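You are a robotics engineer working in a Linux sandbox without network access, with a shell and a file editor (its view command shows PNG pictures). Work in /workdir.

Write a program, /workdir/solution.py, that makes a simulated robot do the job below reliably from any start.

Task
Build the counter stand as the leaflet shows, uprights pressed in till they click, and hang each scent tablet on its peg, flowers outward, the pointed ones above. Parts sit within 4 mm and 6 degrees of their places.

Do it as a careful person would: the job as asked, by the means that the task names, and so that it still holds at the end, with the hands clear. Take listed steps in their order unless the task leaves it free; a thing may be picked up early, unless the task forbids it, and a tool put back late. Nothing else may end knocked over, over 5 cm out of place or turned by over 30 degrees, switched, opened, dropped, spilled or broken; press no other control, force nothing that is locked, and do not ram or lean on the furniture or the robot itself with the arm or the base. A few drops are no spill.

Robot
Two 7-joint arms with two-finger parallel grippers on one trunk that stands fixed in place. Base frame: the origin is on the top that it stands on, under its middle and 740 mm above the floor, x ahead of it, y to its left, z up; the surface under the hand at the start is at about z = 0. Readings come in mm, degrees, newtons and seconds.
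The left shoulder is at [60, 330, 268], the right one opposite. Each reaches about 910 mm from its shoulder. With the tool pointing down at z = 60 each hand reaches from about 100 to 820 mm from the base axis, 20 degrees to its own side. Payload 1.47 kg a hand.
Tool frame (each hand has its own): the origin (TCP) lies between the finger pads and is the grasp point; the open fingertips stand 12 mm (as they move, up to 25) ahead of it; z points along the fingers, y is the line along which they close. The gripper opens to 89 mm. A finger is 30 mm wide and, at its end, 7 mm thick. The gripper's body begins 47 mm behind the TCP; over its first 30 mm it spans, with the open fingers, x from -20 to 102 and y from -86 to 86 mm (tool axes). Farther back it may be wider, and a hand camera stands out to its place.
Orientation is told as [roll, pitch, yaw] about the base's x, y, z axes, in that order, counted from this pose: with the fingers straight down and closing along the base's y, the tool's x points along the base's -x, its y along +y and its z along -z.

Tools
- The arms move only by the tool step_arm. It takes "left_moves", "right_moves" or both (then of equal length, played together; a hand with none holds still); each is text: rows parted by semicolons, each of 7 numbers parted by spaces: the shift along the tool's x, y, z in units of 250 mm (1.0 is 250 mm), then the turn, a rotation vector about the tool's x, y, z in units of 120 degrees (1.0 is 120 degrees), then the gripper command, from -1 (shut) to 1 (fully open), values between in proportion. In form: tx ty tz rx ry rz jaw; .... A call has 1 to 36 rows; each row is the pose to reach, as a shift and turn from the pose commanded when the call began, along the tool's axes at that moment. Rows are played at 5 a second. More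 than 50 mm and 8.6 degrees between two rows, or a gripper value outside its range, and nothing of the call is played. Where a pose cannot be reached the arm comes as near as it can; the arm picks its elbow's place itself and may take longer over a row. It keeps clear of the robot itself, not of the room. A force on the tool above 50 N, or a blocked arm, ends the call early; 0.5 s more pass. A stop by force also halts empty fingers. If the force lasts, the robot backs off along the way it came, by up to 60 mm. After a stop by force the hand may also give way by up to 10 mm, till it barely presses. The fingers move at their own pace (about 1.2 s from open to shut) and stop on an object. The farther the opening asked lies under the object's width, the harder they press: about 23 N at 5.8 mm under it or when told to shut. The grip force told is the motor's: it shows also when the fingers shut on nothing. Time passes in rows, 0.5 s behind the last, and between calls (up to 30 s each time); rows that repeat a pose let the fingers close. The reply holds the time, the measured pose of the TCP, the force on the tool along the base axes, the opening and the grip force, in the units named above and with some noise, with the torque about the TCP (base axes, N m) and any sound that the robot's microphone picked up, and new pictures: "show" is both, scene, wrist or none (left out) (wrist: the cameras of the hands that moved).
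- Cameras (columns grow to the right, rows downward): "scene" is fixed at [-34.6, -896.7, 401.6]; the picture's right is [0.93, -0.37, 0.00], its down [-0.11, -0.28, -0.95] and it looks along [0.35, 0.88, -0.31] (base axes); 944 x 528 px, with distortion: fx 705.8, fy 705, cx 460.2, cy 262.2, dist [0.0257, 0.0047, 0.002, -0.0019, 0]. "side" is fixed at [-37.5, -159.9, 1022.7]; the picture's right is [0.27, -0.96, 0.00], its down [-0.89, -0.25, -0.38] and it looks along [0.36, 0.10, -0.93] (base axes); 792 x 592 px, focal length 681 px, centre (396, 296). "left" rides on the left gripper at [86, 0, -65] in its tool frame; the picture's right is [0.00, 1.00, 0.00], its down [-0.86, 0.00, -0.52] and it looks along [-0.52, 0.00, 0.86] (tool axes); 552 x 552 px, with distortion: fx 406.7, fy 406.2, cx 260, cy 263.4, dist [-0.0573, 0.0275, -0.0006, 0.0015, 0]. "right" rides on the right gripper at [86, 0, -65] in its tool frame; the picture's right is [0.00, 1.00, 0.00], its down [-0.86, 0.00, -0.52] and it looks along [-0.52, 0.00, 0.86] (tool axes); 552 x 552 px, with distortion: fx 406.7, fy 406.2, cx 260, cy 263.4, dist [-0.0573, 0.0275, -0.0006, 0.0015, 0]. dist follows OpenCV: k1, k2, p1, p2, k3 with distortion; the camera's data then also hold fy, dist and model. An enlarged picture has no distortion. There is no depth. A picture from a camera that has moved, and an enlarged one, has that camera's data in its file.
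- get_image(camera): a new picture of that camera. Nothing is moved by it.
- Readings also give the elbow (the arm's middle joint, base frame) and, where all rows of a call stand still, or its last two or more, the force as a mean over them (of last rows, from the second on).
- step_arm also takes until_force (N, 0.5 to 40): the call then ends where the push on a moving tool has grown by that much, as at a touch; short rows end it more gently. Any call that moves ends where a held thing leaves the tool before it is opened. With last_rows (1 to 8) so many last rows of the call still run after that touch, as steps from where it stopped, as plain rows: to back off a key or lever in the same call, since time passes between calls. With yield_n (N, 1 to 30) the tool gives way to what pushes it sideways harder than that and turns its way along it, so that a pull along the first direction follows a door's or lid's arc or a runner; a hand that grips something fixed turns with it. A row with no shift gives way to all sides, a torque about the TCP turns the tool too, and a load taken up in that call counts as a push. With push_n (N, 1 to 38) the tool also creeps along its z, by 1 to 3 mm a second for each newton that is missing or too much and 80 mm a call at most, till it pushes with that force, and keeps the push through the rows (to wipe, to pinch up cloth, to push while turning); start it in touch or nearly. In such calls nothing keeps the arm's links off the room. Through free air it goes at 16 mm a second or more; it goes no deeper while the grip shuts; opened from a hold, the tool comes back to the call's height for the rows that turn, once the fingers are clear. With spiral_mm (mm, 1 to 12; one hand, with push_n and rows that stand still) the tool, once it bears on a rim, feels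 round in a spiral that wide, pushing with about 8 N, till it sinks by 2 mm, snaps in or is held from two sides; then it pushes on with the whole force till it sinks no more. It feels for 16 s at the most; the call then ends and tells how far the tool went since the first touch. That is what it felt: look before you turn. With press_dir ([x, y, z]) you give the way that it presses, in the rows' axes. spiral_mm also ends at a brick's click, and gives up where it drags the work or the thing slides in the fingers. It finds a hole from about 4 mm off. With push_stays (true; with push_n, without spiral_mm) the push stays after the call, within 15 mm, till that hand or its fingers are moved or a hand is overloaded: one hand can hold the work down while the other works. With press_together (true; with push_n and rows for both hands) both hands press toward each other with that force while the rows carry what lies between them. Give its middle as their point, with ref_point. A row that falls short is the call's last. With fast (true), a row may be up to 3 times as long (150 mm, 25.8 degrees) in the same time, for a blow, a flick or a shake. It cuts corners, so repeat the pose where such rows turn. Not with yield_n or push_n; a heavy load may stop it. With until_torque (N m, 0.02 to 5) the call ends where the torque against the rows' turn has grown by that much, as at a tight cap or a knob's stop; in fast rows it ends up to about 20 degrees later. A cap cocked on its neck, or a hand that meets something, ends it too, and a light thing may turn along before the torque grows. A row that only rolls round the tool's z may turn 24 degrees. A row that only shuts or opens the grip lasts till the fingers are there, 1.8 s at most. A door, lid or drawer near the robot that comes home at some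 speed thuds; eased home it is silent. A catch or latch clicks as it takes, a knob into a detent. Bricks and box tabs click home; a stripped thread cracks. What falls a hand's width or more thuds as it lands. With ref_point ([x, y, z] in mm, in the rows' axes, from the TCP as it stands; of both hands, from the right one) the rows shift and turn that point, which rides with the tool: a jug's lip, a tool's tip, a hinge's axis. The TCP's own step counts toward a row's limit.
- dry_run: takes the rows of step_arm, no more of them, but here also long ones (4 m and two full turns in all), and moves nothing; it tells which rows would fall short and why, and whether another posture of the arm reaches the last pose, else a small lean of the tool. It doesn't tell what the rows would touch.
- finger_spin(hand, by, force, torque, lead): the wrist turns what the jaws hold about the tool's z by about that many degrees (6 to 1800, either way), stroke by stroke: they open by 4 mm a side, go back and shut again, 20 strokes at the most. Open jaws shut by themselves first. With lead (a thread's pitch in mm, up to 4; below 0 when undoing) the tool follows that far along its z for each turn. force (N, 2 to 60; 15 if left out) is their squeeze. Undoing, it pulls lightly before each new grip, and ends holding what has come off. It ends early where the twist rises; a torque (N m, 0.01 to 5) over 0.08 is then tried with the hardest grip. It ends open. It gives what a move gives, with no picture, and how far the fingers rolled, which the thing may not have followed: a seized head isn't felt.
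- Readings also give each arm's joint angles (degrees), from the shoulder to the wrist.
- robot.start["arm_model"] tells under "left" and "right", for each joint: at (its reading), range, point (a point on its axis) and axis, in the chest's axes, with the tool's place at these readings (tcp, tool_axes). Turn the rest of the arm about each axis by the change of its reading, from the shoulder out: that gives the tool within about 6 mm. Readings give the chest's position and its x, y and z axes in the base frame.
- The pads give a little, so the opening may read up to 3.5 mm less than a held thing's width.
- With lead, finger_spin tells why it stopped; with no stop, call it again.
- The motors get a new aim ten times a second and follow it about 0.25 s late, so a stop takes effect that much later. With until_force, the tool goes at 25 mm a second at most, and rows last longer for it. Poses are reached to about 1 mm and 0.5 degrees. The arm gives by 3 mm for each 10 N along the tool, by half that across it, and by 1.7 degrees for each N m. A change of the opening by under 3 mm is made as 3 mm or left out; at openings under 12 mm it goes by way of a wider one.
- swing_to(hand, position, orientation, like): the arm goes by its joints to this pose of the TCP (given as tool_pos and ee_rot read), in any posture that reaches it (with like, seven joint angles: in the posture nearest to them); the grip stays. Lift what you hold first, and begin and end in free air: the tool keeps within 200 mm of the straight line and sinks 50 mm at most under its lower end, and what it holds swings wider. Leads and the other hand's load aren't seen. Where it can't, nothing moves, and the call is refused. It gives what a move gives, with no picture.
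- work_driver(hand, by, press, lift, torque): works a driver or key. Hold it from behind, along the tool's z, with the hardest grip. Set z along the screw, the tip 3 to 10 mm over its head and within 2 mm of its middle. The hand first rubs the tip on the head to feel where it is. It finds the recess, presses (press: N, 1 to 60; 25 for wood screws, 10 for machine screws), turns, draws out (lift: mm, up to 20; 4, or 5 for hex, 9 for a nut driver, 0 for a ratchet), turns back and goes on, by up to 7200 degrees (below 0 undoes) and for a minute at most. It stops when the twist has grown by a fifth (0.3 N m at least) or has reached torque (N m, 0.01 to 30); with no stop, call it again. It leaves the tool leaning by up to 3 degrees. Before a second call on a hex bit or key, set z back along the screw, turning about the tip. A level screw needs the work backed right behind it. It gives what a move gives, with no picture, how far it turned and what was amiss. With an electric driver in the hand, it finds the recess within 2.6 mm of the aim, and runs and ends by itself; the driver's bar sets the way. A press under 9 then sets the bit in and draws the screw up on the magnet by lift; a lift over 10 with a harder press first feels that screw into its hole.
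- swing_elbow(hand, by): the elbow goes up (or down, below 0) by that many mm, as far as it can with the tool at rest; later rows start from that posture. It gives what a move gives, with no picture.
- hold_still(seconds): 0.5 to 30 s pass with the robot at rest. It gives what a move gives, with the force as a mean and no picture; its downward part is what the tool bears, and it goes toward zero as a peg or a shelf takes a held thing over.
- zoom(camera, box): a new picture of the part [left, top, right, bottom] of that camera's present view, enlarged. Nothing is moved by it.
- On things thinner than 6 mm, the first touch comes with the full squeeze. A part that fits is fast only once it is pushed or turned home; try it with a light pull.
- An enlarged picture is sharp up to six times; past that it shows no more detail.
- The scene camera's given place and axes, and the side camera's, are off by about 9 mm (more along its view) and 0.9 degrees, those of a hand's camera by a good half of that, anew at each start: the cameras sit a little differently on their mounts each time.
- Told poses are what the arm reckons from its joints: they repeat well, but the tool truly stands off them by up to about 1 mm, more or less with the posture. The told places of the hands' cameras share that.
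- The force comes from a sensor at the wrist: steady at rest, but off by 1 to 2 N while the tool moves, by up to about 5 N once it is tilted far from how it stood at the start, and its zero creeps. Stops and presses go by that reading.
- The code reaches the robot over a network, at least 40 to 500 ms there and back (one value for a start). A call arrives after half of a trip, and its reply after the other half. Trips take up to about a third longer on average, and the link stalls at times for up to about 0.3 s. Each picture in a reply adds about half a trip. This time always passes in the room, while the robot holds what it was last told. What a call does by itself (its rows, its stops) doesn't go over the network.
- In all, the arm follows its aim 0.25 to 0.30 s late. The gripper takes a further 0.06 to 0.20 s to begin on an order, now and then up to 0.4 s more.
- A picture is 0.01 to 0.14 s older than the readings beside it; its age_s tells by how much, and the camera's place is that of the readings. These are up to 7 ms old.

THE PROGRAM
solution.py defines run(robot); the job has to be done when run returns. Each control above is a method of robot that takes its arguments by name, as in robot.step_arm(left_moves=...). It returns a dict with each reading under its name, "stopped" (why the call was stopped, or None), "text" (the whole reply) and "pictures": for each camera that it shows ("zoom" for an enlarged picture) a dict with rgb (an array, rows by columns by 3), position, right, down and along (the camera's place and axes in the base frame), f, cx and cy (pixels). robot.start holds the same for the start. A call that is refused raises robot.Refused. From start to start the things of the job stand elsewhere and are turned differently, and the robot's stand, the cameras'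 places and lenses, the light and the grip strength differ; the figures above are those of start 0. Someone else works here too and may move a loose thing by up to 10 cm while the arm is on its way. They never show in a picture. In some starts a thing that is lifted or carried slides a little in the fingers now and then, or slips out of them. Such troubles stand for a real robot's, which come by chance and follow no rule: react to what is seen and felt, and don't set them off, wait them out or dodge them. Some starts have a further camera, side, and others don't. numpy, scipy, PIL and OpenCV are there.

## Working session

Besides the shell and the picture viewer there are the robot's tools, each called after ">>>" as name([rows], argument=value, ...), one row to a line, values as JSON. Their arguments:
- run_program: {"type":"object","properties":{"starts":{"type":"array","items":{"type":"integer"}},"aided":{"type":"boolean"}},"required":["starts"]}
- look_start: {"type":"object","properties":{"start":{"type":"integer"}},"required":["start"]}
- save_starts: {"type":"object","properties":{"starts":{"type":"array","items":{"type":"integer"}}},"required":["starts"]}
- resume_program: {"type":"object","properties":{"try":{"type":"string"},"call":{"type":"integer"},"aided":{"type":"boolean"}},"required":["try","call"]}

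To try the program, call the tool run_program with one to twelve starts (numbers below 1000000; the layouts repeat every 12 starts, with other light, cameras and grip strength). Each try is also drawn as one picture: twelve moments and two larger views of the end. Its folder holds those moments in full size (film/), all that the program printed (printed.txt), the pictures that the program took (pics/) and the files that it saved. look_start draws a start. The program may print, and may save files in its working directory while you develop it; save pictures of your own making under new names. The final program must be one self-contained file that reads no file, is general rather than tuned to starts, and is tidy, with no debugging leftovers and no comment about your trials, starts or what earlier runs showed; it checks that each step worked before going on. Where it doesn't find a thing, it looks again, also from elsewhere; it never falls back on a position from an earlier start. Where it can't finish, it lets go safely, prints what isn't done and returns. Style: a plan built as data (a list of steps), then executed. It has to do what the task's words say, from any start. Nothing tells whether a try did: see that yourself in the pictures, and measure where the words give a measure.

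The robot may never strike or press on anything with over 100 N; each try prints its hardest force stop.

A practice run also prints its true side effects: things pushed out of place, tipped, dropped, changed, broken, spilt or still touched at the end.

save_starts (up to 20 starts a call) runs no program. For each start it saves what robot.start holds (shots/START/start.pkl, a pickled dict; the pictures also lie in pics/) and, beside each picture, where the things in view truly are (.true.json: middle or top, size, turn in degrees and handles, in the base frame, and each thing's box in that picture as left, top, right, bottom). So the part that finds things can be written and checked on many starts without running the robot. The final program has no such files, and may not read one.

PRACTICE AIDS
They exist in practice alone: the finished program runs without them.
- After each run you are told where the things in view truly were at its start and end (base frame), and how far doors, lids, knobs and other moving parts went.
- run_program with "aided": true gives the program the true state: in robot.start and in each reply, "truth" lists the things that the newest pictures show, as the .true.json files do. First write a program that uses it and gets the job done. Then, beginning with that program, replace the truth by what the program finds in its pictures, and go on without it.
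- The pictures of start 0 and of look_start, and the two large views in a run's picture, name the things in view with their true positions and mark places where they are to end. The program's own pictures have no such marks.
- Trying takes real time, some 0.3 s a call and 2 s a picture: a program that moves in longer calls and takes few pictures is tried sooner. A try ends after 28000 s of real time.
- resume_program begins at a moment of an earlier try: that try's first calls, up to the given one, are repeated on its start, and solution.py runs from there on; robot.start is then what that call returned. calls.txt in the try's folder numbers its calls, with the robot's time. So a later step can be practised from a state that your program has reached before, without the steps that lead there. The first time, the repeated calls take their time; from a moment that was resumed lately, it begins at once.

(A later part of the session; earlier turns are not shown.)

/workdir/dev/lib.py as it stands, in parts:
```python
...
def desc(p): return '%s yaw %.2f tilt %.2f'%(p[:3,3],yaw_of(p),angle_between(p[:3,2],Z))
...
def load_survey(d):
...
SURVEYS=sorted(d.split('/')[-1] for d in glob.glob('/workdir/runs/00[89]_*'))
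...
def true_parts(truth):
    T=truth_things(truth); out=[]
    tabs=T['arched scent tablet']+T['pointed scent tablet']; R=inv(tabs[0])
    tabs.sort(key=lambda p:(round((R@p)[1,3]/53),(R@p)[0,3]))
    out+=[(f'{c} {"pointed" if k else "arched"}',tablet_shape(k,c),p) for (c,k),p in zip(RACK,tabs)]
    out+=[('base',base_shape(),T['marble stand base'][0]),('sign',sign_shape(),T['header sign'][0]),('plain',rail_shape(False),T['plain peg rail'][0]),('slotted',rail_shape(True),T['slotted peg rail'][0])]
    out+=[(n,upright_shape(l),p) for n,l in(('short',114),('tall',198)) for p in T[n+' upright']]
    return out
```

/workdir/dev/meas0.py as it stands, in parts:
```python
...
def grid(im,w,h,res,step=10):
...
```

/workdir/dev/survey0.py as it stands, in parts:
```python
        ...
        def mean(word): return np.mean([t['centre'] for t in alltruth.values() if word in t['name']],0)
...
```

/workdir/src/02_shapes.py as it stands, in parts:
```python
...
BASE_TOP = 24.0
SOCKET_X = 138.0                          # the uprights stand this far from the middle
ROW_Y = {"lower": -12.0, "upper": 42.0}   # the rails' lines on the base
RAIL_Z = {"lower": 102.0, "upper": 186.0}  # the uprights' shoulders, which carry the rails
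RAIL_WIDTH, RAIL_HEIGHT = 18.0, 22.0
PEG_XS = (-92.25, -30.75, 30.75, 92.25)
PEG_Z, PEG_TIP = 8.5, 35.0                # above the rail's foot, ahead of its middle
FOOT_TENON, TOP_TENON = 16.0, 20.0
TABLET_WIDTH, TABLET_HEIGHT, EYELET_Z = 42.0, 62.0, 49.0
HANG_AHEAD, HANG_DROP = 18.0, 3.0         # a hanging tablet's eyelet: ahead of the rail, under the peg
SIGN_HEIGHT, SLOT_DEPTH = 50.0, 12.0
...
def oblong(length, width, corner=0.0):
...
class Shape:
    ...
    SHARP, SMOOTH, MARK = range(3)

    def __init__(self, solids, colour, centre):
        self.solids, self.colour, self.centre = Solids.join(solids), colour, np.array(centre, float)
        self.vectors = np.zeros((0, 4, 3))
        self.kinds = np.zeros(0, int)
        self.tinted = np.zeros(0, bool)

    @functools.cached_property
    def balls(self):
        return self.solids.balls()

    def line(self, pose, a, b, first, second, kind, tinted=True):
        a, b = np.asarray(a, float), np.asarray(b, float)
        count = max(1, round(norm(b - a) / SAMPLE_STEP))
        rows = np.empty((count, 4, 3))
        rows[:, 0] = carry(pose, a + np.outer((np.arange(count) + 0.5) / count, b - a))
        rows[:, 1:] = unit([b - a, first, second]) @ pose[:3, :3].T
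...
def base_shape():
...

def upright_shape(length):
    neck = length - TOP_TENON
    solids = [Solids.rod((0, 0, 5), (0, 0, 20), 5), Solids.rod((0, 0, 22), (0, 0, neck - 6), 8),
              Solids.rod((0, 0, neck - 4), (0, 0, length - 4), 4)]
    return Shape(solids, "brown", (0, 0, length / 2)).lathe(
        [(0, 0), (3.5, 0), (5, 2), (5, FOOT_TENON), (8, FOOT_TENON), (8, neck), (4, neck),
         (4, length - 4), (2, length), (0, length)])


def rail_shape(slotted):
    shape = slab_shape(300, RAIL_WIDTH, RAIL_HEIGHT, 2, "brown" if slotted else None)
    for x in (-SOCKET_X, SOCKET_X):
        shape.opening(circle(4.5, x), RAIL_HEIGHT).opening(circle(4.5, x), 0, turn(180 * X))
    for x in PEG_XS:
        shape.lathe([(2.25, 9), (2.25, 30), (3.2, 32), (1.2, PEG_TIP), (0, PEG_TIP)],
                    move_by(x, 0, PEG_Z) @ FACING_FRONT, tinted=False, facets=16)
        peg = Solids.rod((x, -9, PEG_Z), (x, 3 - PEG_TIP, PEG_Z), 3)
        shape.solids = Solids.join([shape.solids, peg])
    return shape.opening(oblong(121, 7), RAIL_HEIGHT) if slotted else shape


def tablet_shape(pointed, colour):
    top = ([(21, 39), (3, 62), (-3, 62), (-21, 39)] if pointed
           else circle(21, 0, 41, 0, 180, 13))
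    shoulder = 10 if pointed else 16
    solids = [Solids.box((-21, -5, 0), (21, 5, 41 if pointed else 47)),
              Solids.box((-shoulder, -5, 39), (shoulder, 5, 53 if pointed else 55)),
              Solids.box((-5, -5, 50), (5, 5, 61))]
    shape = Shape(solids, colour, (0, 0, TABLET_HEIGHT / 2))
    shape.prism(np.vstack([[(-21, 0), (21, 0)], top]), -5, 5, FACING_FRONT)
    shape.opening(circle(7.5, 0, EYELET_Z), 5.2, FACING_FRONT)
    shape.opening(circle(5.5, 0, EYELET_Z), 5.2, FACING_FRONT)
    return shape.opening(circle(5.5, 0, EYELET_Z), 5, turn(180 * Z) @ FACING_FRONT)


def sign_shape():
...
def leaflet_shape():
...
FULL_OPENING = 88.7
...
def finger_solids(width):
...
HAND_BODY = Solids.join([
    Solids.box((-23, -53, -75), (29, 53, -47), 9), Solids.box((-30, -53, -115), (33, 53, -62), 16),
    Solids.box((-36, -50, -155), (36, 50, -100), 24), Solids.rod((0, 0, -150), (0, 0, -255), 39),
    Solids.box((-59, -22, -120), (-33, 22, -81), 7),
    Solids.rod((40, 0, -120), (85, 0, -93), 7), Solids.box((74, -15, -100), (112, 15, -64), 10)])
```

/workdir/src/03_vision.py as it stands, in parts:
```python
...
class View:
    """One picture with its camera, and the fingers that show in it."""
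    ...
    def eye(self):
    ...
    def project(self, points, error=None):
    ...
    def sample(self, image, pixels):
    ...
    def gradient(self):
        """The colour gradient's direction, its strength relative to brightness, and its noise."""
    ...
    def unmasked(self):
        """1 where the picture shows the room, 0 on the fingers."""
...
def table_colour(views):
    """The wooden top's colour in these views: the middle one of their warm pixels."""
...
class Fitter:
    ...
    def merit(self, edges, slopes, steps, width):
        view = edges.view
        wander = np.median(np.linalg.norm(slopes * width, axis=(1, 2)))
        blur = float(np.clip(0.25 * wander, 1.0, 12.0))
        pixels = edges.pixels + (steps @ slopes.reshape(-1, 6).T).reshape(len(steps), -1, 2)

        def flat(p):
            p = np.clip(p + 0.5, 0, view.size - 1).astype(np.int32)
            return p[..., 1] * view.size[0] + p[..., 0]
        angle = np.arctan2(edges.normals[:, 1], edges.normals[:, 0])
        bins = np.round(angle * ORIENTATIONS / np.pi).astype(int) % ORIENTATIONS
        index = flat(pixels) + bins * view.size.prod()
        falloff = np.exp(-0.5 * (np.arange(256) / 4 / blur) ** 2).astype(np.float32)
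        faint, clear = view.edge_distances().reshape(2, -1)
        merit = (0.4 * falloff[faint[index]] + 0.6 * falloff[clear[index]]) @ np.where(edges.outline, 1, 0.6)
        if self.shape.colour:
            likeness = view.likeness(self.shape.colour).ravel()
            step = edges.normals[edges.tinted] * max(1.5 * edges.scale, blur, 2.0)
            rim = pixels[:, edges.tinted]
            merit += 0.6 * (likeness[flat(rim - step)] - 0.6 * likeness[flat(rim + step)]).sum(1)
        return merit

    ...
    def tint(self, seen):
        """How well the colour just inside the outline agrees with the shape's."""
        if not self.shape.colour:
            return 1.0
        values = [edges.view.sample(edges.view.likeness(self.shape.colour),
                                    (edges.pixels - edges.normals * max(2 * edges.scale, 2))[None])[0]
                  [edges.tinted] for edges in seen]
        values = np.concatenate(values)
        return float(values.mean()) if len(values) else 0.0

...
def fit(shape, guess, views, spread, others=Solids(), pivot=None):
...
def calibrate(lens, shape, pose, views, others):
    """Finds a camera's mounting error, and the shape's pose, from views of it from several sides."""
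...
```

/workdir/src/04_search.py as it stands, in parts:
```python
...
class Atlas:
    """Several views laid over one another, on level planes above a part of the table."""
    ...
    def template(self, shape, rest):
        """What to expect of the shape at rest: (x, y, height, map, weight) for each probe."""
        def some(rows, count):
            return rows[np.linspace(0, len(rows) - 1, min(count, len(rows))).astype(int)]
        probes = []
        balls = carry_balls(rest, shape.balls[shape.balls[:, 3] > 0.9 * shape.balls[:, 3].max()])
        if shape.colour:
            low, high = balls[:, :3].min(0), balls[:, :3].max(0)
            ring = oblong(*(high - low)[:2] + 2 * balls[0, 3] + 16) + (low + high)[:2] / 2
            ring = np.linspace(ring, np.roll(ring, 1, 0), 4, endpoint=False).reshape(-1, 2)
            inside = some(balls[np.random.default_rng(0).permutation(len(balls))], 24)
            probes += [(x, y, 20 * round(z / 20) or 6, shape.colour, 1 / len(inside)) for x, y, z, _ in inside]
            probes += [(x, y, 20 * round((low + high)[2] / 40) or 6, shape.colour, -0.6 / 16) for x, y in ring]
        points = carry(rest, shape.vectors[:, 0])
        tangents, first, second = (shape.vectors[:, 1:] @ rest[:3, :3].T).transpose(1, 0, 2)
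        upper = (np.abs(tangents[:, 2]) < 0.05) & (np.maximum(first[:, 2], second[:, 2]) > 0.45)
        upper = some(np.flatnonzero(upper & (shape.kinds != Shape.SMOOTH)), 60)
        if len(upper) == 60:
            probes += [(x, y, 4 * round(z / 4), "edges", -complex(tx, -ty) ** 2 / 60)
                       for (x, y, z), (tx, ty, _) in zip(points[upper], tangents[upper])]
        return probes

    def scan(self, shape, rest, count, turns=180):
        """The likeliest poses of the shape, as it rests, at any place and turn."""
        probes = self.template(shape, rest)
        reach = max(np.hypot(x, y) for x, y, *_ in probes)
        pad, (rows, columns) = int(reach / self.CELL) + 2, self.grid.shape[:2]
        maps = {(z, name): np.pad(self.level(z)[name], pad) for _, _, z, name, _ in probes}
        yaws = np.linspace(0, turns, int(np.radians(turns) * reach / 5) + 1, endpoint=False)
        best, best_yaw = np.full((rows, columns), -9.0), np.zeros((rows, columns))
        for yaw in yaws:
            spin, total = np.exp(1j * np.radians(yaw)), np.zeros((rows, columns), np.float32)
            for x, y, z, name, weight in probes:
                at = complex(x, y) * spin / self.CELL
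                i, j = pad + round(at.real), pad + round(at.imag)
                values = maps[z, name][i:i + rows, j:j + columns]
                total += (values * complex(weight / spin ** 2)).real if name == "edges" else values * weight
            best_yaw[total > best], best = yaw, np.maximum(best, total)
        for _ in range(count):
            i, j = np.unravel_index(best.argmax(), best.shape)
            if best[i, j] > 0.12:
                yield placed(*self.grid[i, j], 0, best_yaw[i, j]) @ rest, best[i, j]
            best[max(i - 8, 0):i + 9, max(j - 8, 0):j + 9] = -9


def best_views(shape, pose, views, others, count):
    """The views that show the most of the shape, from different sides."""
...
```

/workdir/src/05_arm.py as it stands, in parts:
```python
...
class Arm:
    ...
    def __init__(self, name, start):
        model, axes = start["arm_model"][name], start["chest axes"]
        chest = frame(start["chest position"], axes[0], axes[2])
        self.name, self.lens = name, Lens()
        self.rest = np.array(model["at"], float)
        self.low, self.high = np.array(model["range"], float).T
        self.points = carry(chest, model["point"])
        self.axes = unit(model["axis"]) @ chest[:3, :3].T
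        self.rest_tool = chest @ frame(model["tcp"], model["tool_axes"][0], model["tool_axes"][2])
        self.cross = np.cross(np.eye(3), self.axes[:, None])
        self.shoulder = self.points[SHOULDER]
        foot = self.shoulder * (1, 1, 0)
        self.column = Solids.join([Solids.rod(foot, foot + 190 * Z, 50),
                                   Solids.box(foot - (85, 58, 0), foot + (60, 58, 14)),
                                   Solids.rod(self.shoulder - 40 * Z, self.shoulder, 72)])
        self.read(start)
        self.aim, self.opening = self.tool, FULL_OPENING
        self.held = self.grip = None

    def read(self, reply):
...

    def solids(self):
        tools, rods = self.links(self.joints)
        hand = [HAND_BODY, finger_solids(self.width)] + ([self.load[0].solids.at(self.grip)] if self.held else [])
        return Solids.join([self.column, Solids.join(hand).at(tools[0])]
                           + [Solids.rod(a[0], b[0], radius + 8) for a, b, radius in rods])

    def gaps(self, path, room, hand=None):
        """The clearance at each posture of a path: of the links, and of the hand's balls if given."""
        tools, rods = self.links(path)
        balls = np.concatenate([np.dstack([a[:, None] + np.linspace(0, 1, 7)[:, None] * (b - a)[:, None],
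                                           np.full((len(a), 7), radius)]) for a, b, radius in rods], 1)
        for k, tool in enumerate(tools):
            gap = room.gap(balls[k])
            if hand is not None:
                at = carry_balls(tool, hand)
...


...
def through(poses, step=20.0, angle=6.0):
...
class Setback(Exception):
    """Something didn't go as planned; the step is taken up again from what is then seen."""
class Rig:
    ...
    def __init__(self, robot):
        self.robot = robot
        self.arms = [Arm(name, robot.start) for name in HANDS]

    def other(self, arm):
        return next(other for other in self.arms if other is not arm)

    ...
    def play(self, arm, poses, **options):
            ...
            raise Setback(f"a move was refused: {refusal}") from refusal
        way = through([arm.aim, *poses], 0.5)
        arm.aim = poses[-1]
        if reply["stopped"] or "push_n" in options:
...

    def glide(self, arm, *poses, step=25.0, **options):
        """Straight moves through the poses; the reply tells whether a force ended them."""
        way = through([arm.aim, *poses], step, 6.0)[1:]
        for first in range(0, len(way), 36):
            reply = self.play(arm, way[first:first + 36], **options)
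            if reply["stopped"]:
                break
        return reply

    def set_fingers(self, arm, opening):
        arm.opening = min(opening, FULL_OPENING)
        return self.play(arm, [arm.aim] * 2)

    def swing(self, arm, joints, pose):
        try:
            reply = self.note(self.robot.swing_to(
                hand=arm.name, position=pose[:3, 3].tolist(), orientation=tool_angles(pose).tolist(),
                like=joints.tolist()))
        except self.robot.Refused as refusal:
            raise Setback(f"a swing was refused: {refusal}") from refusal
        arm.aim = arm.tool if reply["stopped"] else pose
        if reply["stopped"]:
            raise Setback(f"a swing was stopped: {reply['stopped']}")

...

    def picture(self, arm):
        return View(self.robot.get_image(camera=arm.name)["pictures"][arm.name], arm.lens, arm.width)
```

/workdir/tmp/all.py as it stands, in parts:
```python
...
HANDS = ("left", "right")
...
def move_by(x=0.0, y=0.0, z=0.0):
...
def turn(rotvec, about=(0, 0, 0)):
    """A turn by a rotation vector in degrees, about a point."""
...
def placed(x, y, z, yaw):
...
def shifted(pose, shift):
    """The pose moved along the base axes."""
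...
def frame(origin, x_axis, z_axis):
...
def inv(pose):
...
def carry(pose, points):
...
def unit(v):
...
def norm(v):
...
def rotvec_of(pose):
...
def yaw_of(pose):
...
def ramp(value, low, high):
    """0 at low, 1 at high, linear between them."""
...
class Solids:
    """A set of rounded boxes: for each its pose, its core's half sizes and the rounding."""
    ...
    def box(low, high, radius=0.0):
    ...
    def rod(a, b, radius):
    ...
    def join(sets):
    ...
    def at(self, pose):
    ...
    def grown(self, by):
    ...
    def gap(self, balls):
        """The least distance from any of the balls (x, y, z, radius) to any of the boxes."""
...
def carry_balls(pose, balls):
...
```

```bash
cd /workdir; python3 - <<'E'
s=open('src/04_search.py').read()
s=s.replace('''        if shape.colour:
            low, high = balls[:, :3].min(0), balls[:, :3].max(0)
            ring = oblong(*(high - low)[:2] + 2 * balls[0, 3] + 16) + (low + high)[:2] / 2
            ring = np.linspace(ring, np.roll(ring, 1, 0), 4, endpoint=False).reshape(-1, 2)
            inside = some(balls[np.random.default_rng(0).permutation(len(balls))], 24)
            probes += [(x, y, 20 * round(z / 20) or 6, shape.colour, 1 / len(inside)) for x, y, z, _ in inside]
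            probes +=''','''        inside = some(balls[np.random.default_rng(0).permutation(len(balls))], 24)
        probes = [(x, y, 20 * round(z / 20) or 6, shape.colour, 1 / len(inside)) for x, y, z, _ in inside]
        if shape.colour != "wood":
            low, high = balls[:, :3].min(0), balls[:, :3].max(0)
            ring = oblong(*(high - low)[:2] + 2 * balls[0, 3] + 16) + (low + high)[:2] / 2
            ring = np.linspace(ring, np.roll(ring, 1, 0), 4, endpoint=False).reshape(-1, 2)
            probes +=''').replace("        probes = []\n","")
s=s.replace('''            if best[i, j] > 0.12:
                yield placed(*self.grid[i, j], 0, best_yaw[i, j]) @ rest, best[i, j]
            best[max(i - 8, 0):i + 9, max(j - 8, 0):j + 9] = -9
''','''            if best[i, j] < 0.2:
                break
            pose = placed(*self.grid[i, j], 0, best_yaw[i, j])
            yield pose @ rest
            apart = np.abs((self.grid - self.grid[i, j]) @ pose[:2, :2])
            best[(apart < np.maximum(np.abs([probe[:2] for probe in probes]).max(0), 24)).all(-1)] = -9
''')
open('src/04_search.py','w').write(s)
s=open('src/03_vision.py').read()
s=s.replace("        if self.shape.colour:\n            likeness",'        if self.shape.colour != "wood":\n            likeness').replace('''        if not self.shape.colour:
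            return 1.0
''','')
open('src/03_vision.py','w').write(s)
s=open('src/02_shapes.py').read()
s=s.replace('"brown" if slotted else None','"brown" if slotted else "wood"')
for f in('upright_shape','rail_shape','tablet_shape'): s=s.replace('def '+f,'@functools.cache\ndef '+f)
open('src/02_shapes.py','w').write(s)

s=open('src/05_arm.py').read()
s=s.replace('''        self.held = self.grip = None
''','''        self.held = self.grip = self.pinch = None   # the part in the fingers, its pose there, its width
        self.way_out = []                           # the poses that lead back into free air
        self.parked = None
''')
a=s.index("    def solids(self):"); b=s.index("    def gaps(self")
s=s[:a]+'''    def holds(self):
        return self.held is not None and abs(self.width - self.pinch) < 3.5

    def solids(self, joints):
        """The room that the other arm has to leave to this one."""
        tools, rods = self.links(joints)
        hand = Solids.join([HAND_BODY, finger_solids(self.width)]).at(tools[0])
        links = [Solids.rod(a[0], b[0], radius) for a, b, radius in rods]
        return Solids.join([self.column, Solids.join([hand, *links]).grown(25)])

'''+s[b:]
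a=s.index("    def glide(self"); b=s.index("    def swing(self")
s=s[:a]+'''    def glide(self, arm, *poses, step=25.0, **options):
        """Straight moves through the poses; tells whether the tool got to the last one."""
        way = through([arm.aim, *poses], step, 6.0)[1:]
        for first in range(0, len(way), 36):
            if self.play(arm, way[first:first + 36], **options)["stopped"]:
                return False
        return True

    def ease(self, arm, *poses, step=6.0, force=8.0):
        """Straight moves on which nothing is to be touched."""
        if not self.glide(arm, *poses, step=step, until_force=force):
            raise Setback("the hand met something on its way")

    def set_fingers(self, arm, opening):
        arm.opening = min(opening, FULL_OPENING)
        self.play(arm, [arm.aim] * 2)

    def look(self, arm):
        picture = self.play(arm, [arm.aim], show="wrist")["pictures"][arm.name]
        return View(picture, arm.lens, arm.width)

'''+s[b:]
s=s[:s.index("\n    def picture(self")]
s=s.replace('''        way = through([arm.aim, *poses], 0.5)
''','''        self.heard += str(reply.get("heard") or "")
        way = through([arm.aim, *poses], 0.5)
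''').replace('''for name in HANDS]

    def other''','''for name in HANDS]
        self.heard = ""

    def other''')
open('src/05_arm.py','w').write(s)
E
cat > src/06_parts.py <<'E'


# ---------------------------------------------------------------- the parts and how they are handled

@dataclass(eq=False)
class Grasp:
    """The tool's pose in a part's axes, the part's width there, and how open the fingers come."""
    tool: np.ndarray
    width: float
    opening: float
    cost: float


def grasps_at(point, closing, approach, width, opening, cost):
    """The two grasps with the TCP at a point, with the camera on one side or on the other."""
    return [Grasp(frame(point, side * np.cross(closing, approach), approach), width, opening, cost)
            for side in (1, -1)]


def slanted(direction, about, angle):
    return carry(turn(angle * np.asarray(about, float)), direction)


class Thing:
    """Something on the table: its shape, and its pose when that is known."""
    holder = Solids()                 # what it stands in when it is as supplied
    supplied = np.eye(4)              # how it then stands
    fallen = ()                       # the other ways in which it can come to rest
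    turns = (np.eye(4),)              # the turns that leave it looking the same
    play = (6, 6, 0.7, 0.2, 0.2, 2)   # how far it may be from where it was last seen

    def __init__(self, name, shape):
        self.name, self.shape = name, shape
        self.pose, self.stand = None, Solids()

    @property
    def centre(self):
        return carry(self.pose, self.shape.centre)

    def quality(self, found):
        """How sure it is that a fit shows this thing, the right way round."""
        return found.score * ramp(found.tint, 0.1, 0.45)


class Part(Thing):
    """A part of the stand, with its seat in the axes of the thing that carries it."""
    lift = 20.0                       # how far it has to rise to be out of its holder
    way_in = ()                       # offsets from the seat: free air, the entry, the end
    release = 6.0                     # how much wider the fingers go to let it go
    tolerance = (3.0, 4.0)            # how near its seat it has to be seen: mm and degrees

    def __init__(self, name, shape, support, seat):
        super().__init__(name, shape)
        self.support, self.seat, self.placed = support, seat, False

    def miss(self, pose, goal):
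        """How far a pose is from a goal, in mm and degrees."""
        angle = min(norm(rotvec_of(inv(goal @ spin) @ pose)) for spin in self.turns)
        return norm(carry(pose, self.shape.centre) - carry(goal, self.shape.centre)), angle

    @staticmethod
    def above(arm, goal):
        """How far the held part's foot is above where it is to end."""
        return (inv(goal) @ arm.tool @ arm.grip)[2, 3]


class Upright(Part):
    holder = Solids.box((-30, -30, -8), (30, 30, FOOT_TENON - 0.5))
    supplied = move_by(0, 0, 8)
    fallen = (move_by(0, 0, 8) @ turn(90 * Y),)
    turns = tuple(turn(angle * Z) for angle in range(0, 360, 5))
    play = (5, 5, 0.7, 1, 1, 0)
    lift = 30.0
    way_in = (55 * Z, (FOOT_TENON + 5) * Z, 0 * Z)
    release = 14.0

    def __init__(self, name, length, support, seat):
        super().__init__(name, upright_shape(length), support, seat)
        self.grasps = grasps_at((0, 0, length - 43), X, -Z, 16, 34, 0)[:1]

    def insert(self, rig, arm, goal, tool_for):
        """Lowers the tenon into its socket and presses on till it clicks."""
        rig.glide(arm, tool_for(-4 * Z), step=2.0, until_force=6)
        if self.above(arm, goal) > FOOT_TENON - 4:
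            rig.play(arm, [arm.aim] * 3, push_n=10, spiral_mm=4, press_dir=(-arm.aim[2, :3]).tolist())
        if self.above(arm, goal) > 5:
            raise Setback("the tenon didn't go into its socket")
        for force in (26, 36):
            if not rig.heard:
                rig.glide(arm, shifted(arm.aim, -force * 0.6 * Z), step=1.0, until_force=force)
        rig.glide(arm, shifted(arm.aim, (arm.tool[2, 3] - arm.aim[2, 3] + 0.5) * Z))
        if not rig.heard:
            raise Setback("the upright didn't click")


class Rail(Part):
    play = (6, 6, 0.7, 0.2, 0.2, 1.5)
    lift = 15.0
    way_in = (55 * Z, (TOP_TENON + 5) * Z, 0 * Z)
    release = 16.0
    fallen = (move_by(0, 11, 9) @ turn(90 * X) @ turn(180 * Z), move_by(0, 0, RAIL_HEIGHT) @ turn(180 * Y))

    def __init__(self, name, slotted, support, seat):
        super().__init__(name, rail_shape(slotted), support, seat)
        self.grasps = [grasp for tilt in (0, -15, 15) for grasp in grasps_at(
            (0, 0, 29 + abs(tilt) / 6), Y, slanted(-Z, Y, tilt), RAIL_WIDTH, 40, abs(tilt) / 5)]

    def insert(self, rig, arm, goal, tool_for):
        """Lowers the rail over both tenons, giving way sideways, till it lies on the shoulders."""
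        rig.glide(arm, tool_for(-3 * Z), step=2.0, until_force=10, yield_n=2)
        if self.above(arm, goal) > TOP_TENON - 4.5:
            raise Setback("the rail didn't go over the tenons")


class Tablet(Part):
    holder = Solids.box((-36, -28, -6), (36, 28, 9.5))
    supplied = move_by(0, 0, 6)
    fallen = (np.eye(4), move_by(0, -31, 5) @ turn(-90 * X), move_by(0, 31, 5) @ turn(90 * X))
    play = (5, 5, 0.7, 1.5, 0.5, 5)
    way_in = (np.array([0, -52, HANG_DROP]), np.array([0, -27, HANG_DROP]), HANG_DROP * Z)
    release = 5.5

    def __init__(self, name, pointed, colour, support, peg):
        seat = move_by(PEG_XS[peg], -HANG_AHEAD, PEG_Z - HANG_DROP - EYELET_Z)
        super().__init__(name, tablet_shape(pointed, colour), support, seat)
        self.grasps = []
        for tilt in (15, 12, 18, 22, 6, 0, -12, -24):
            approach = slanted(-Z, X, tilt)
            pad = np.array([0, -5.5 if tilt > 0 else 0, 32])
            self.grasps += grasps_at(pad - 12 * approach, X, approach, TABLET_WIDTH, 53, abs(tilt - 15) / 6)

    def flowers(self, found):
        """How much more pattern the pictures show on the front than on the back."""
        spots = np.array([(x, 0, z) for x in range(-14, 15, 2) for z in range(14, 39, 2)], float)
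        evidence, weight = 0.0, 1.0
        for edges, _, _ in found.matches:
            view = edges.view
            facing = unit(carry(inv(found.pose), view.eye) - self.shape.centre)[1]
            pixels = view.project(carry(found.pose, spots + 5 * np.sign(facing) * Y))[None]
            seen = (view.inside(pixels) * view.sample(view.unmasked(), pixels))[0] > 0.9
            if seen.sum() > 40:
                busy = view.sample(view.gradient()[1], pixels)[0, seen].mean() * edges.scale * abs(facing)
                worth = ramp(abs(facing) * edges.scale, 0.3, 1.0) * edges.share * 4
                evidence -= worth * np.sign(facing) * np.clip(busy / FLOWER_PATTERN - 1, -1, 1)
                weight += worth
        return evidence / weight

    def quality(self, found):
        return super().quality(found) * (1 + 0.3 * self.flowers(found))

    def insert(self, rig, arm, goal, tool_for):
        """Slides the eyelet over the peg and lowers it on to it."""
        if not rig.glide(arm, tool_for(self.way_in[-1]), step=2.0, until_force=3.5):
            if (inv(goal) @ arm.tool @ arm.grip)[1, 3] < -3:
                raise Setback("the eyelet didn't go over the peg")
        rig.glide(arm, tool_for(0.7 * Z), step=0.8, until_force=2)


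FLOWER_PATTERN = 0.02


class Sign(Part):
    holder = Solids.box((-72, -19, -6), (72, 19, 9.5))
    supplied = move_by(0, 0, 6)
    fallen = (move_by(0, -25, 3) @ turn(-90 * X),)
    turns = (np.eye(4), turn(180 * Z))
    play = (6, 6, 0.7, 1.5, 0.2, 3)
    way_in = (45 * Z, (SLOT_DEPTH + 5) * Z, 0 * Z)
    release = 20.0

    def __init__(self, name, support):
        super().__init__(name, sign_shape(), support, move_by(0, 0, RAIL_HEIGHT - SLOT_DEPTH))
        self.grasps = [grasp for tilt in (0, 15, -15) for grasp in grasps_at(
            (0, 0, 46), Y, slanted(-Z, Y, tilt), 6, 30, abs(tilt) / 5)[:1]]

    def insert(self, rig, arm, goal, tool_for):
        """Lowers the sign into the slot, feeling for it if it lands on the rim."""
        rig.glide(arm, tool_for(-3 * Z), step=1.5, until_force=6, yield_n=2)
        if self.above(arm, goal) > SLOT_DEPTH / 2:
            rig.play(arm, [arm.aim] * 3, push_n=8, spiral_mm=3, press_dir=(-arm.aim[2, :3]).tolist())
        if self.above(arm, goal) > SLOT_DEPTH / 2:
            raise Setback("the sign didn't go into the slot")
E
cat > src/07_scene.py <<'E'


# ---------------------------------------------------------------- what is known about the table

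AREA = ((60, -620), (760, 520))   # the part of the top that is searched
TOP = Solids.box((-400, -1500, -200), (1500, 1500, 0))
MAST = Solids.join([Solids.box((-150, -50, 0), (68, 50, 112), 15), Solids.box((-200, -45, 0), (20, 45, 1200))])
NEIGHBOURS = Solids.join([Solids.box((130, 530, 0), (900, 1500, 90)), Solids.box((500, 530, 0), (900, 1500, 280))])
UNSEEN = Solids.join([Solids.box((170, -900, 0), (900, 900, 215)), Solids.box((480, -900, 0), (900, 900, 280))])


class Scene:
    """The things on the table, where they were last seen, and the room that they leave."""

    def __init__(self):
        self.base, self.leaflet = Thing("base", base_shape()), Thing("leaflet", leaflet_shape())
        self.parts, self.wall = [], 700.0

    @property
    def things(self):
        return [self.base, self.leaflet, *self.parts]

    def solids(self, *without, holders=True):
        known = [thing.shape.solids.at(thing.pose) for thing in self.things
                 if thing.pose is not None and thing not in without]
        return Solids.join(known + [thing.stand for thing in self.things if holders])

    def room(self, *without, holders=True):
        wall = Solids.box((self.wall, -1500, 0), (self.wall + 300, 1500, 2000))
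        behind = Solids() if self.leaflet.pose is None else Solids.box(
            (-210, 150, 0), (210, 300, 265)).at(self.leaflet.pose)
        return Solids.join([self.solids(*without, holders=holders), behind, wall, MAST, NEIGHBOURS])

    def put(self, thing, pose):
        """Notes a thing's pose; what sits on it goes along, and so does the holder it stands in."""
        if thing.pose is not None:
            for part in self.parts:
                if part.placed and part.support is thing:
                    self.put(part, pose @ inv(thing.pose) @ part.pose)
        thing.pose = pose
        if abs(pose[2, 3] - thing.supplied[2, 3]) < 3 and pose[2, 2] > 0.95:
            thing.stand = thing.holder.at(placed(*pose[:3, 3], yaw_of(pose)))

    def hiding(self, thing, pose):
        """The solids that may hide a thing at this pose."""
        in_holder = abs(pose[2, 3] - thing.supplied[2, 3]) < 3 and pose[2, 2] > 0.95
        return Solids.join([self.solids(thing, holders=False), thing.holder.at(pose) if in_holder else Solids()])

    def refit(self, thing, pose, views, spread):
        others = self.hiding(thing, pose)
        return fit(thing.shape, pose, best_views(thing.shape, pose, views, others, 3), spread, others)

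    def sightings(self, thing, rest, atlas, count):
        """Fits of the thing, resting so, at the likeliest places and both ways round."""
        for seed in atlas.scan(thing.shape, rest, count, 180 if rest[2, 2] > 0.9 and thing.name != "leaflet" else 360):
            same = thing.name == "leaflet" or len(thing.turns) > 1 or rest[2, 2] < 0.9
            for flip in (0,) if same else (0, 180):
                yield self.refit(thing, turn(flip * Z, seed[:3, 3]) @ seed, atlas.views, thing.play)

    def find(self, things, views, area=AREA):
        """Searches the views for these things; returns those that it didn't find."""
        atlas = Atlas(views, *area)
        for thing in things:
            thing.pose = None
        for as_supplied in (True, False):
            missing = [thing for thing in things if thing.pose is None]
            kinds = {thing.shape: thing for thing in missing}.values()
            found = [(thing.quality(sighting), thing.shape, sighting.pose) for thing in kinds
                     for rest in ([thing.supplied] if as_supplied else thing.fallen)
                     for sighting in self.sightings(thing, rest, atlas, 5 if isinstance(thing, Upright) else 3)]
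            for quality, shape, pose in sorted(found, key=lambda entry: -entry[0]):
                thing = next((thing for thing in missing if thing.shape is shape and thing.pose is None), None)
                free = self.solids(holders=False).gap(carry_balls(pose, shape.balls)) > -2.5
                if thing and free and quality > 0.5:
                    self.put(thing, pose)
        for thing in (thing for thing in things if thing.pose is not None):
            again = self.refit(thing, thing.pose, views, np.minimum(thing.play, 1.5))
            if again.score > 0.5:
                self.put(thing, again.pose)
        return [thing for thing in things if thing.pose is None]


def stand_parts(base):
    """The parts, each with its seat as the leaflet shows it."""
    def upright(row, side):
        length = RAIL_Z[row] + TOP_TENON - BASE_TOP + FOOT_TENON
        seat = move_by(SOCKET_X * (1 if side == "right" else -1), ROW_Y[row], BASE_TOP - FOOT_TENON)
        return Upright(f"{side} {'tall' if row == 'upper' else 'short'} upright", length, base, seat)
    parts = [upright(row, side) for row in ("upper", "lower") for side in ("left", "right")]
    lower = Rail("plain rail", False, base, move_by(0, ROW_Y["lower"], RAIL_Z["lower"]))
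    upper = Rail("slotted rail", True, base, move_by(0, ROW_Y["upper"], RAIL_Z["upper"]))
    parts += [lower, upper]
    parts += [Tablet(f"{colour} arched tablet", False, colour, lower, peg)
              for peg, colour in enumerate(("pink", "yellow", "blue", "green"))]
    parts += [Tablet(f"{colour} pointed tablet", True, colour, upper, peg)
              for peg, colour in enumerate(("purple", "green", "pink", "yellow"))]
    return parts + [Sign("header sign", upper)]
E
cat > dev/t12.py <<'E'
from lib import *
for d in [SURVEYS[int(a)] for a in sys.argv[1:]]:
    V,lens,truth=load_survey(d); P=true_parts(truth); t=time.time()
    S=Scene(); S.parts=stand_parts(S.base)
    for h in HANDS: lens[h].table=table_colour([v for v in V if v.hand==h and v.tag=='survey'])
    S.find([S.base],[v for v in V if v.hand=='left' and v.tag=='survey'])
    for h in HANDS:
        p=calibrate(lens[h],S.base.shape,S.base.pose,[v for v in V if v.hand==h and v.tag=='calib'],Solids()); S.base.pose=p
        g=[q for n,_,q in P if n=='base'][0]; print(d,h,lens[h].error,p[:3,3]-g[:3,3],round(yaw_of(p)-yaw_of(g),2))
    vs=[v for v in V if v.tag in('survey','calib','tablet')]
    miss=S.find([S.leaflet,*S.parts],vs); print('  missing',[m.name for m in miss],round(time.time()-t),'leaflet',desc(S.leaflet.pose))
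    s=''
    for p in S.parts:
        if p.pose is None: continue
        n,sh,q=min(P,key=lambda e:norm(e[2][:2,3]-p.pose[:2,3])); f=S.refit(p,p.pose,vs,(.5,.5,.5,.1,.1,.5)); e=p.miss(p.pose,q)
        ok=all(w in p.name for w in n.split())
        s+=' %s%s %.1f/%.0f s%.2f t%.2f'%('' if ok else 'WRONG ',n.replace(' pointed','P').replace(' arched','A'),*e,f.score,f.tint)+(' f%.1f'%p.flowers(f) if 'tablet' in p.name else '')+';'
    print(' ',s)
E
python3 dev/t12.py 0 1 & python3 dev/t12.py 4 6; wait
```

```text
008_start15 left [ 6.75 -1.64 -1.2  -0.3  -0.3  -0.08] [0.49 1.67 0.32] 0.04
008_start15 right [ 0.44  2.66  7.4  -0.33 -0.01  0.07] [-1.18  1.13 -0.94] 0.34
  missing [] 31 leaflet [ 521.33 -326.32    0.52] yaw -87.17 tilt 0.14
   tall 1.3/2 s0.88 t0.97; tall 1.8/0 s0.97 t0.97; short 1.8/1 s0.69 t0.95; short 1.9/0 s0.66 t0.81; plain 4.3/0 s0.88 t0.70; slotted 2.3/0 s0.74 t0.88; pinkA 1.9/0 s0.95 t1.00 f0.5; yellowA 1.8/180 s0.96 t0.97 f0.0; blueA 1.9/0 s0.87 t0.99 f0.7; greenA 2.1/0 s0.97 t0.99 f0.1; purpleP 1.9/0 s0.92 t0.98 f0.0; greenP 2.2/0 s0.86 t0.99 f0.5; pinkP 2.1/0 s0.95 t1.00 f0.1; yellowP 1.9/0 s0.93 t0.99 f0.5; sign 1.9/1 s0.70 t0.84;
009_start12 left [-0.61  1.78 13.34 -0.54  0.39 -0.01] [ 0.42  0.68 -1.21] -0.2
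009_start12 right [-7.1   3.12  0.6  -0.29  0.2  -0.31] [-0.3   0.08 -0.51] -0.05
  missing [] 30 leaflet [ 455.74 -306.91    1.84] yaw -87.93 tilt 0.25
   tall 1.3/1 s0.97 t0.98; tall 1.7/1 s0.74 t0.91; short 1.6/1 s0.96 t0.98; short 1.1/1 s0.96 t0.96; plain 1.2/1 s0.87 t0.84; slotted 1.9/0 s0.96 t0.94; pinkA 1.0/179 s0.93 t1.00 f0.0; yellowA 1.6/179 s0.91 t0.95 f0.0; blueA 1.0/0 s0.83 t1.00 f0.6; greenA 0.8/1 s0.99 t1.00 f0.0; purpleP 0.6/1 s0.89 t0.95 f0.0; greenP 1.0/1 s0.73 t1.00 f0.1; pinkP 1.1/179 s0.94 t0.99 f0.0; yellowP 0.9/1 s0.96 t0.99 f0.0; sign 2.8/1 s0.99 t0.88;Traceback (most recent call last):
  File "/workdir/dev/t12.py", line 8, in <module>
    p=calibrate(lens[h],S.base.shape,S.base.pose,[v for v in V if v.hand==h and v.tag=='calib'],Solids()); S.base.pose=p
  File "/workdir/tmp/all.py", line 705, in calibrate
    fits = [fit(shape, pose, [view], spread, others) for view in views]
            ~~~^^^^^^^^^^^^^^^^^^^^^^^^^^^^^^^^^^^^^
  File "/workdir/tmp/all.py", line 699, in fit
    return Fitter(shape, guess, views, spread, others, pivot).run()
           ~~~~~~^^^^^^^^^^^^^^^^^^^^^^^^^^^^^^^^^^^^^^^^^^^^
  File "/workdir/tmp/all.py", line 606, in __init__
    self.pivot = move_by(*carry(guess, shape.centre)) if pivot is None else pivot
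                          ~~~~~^^^^^^^^^^^^^^^^^^^^^
  File "/workdir/tmp/all.py", line 64, in carry
    return np.asarray(points, float) @ pose[:3, :3].T + pose[:3, 3]
                                       ~~~~^^^^^^^^
TypeError: 'NoneType' object is not subscriptable
```

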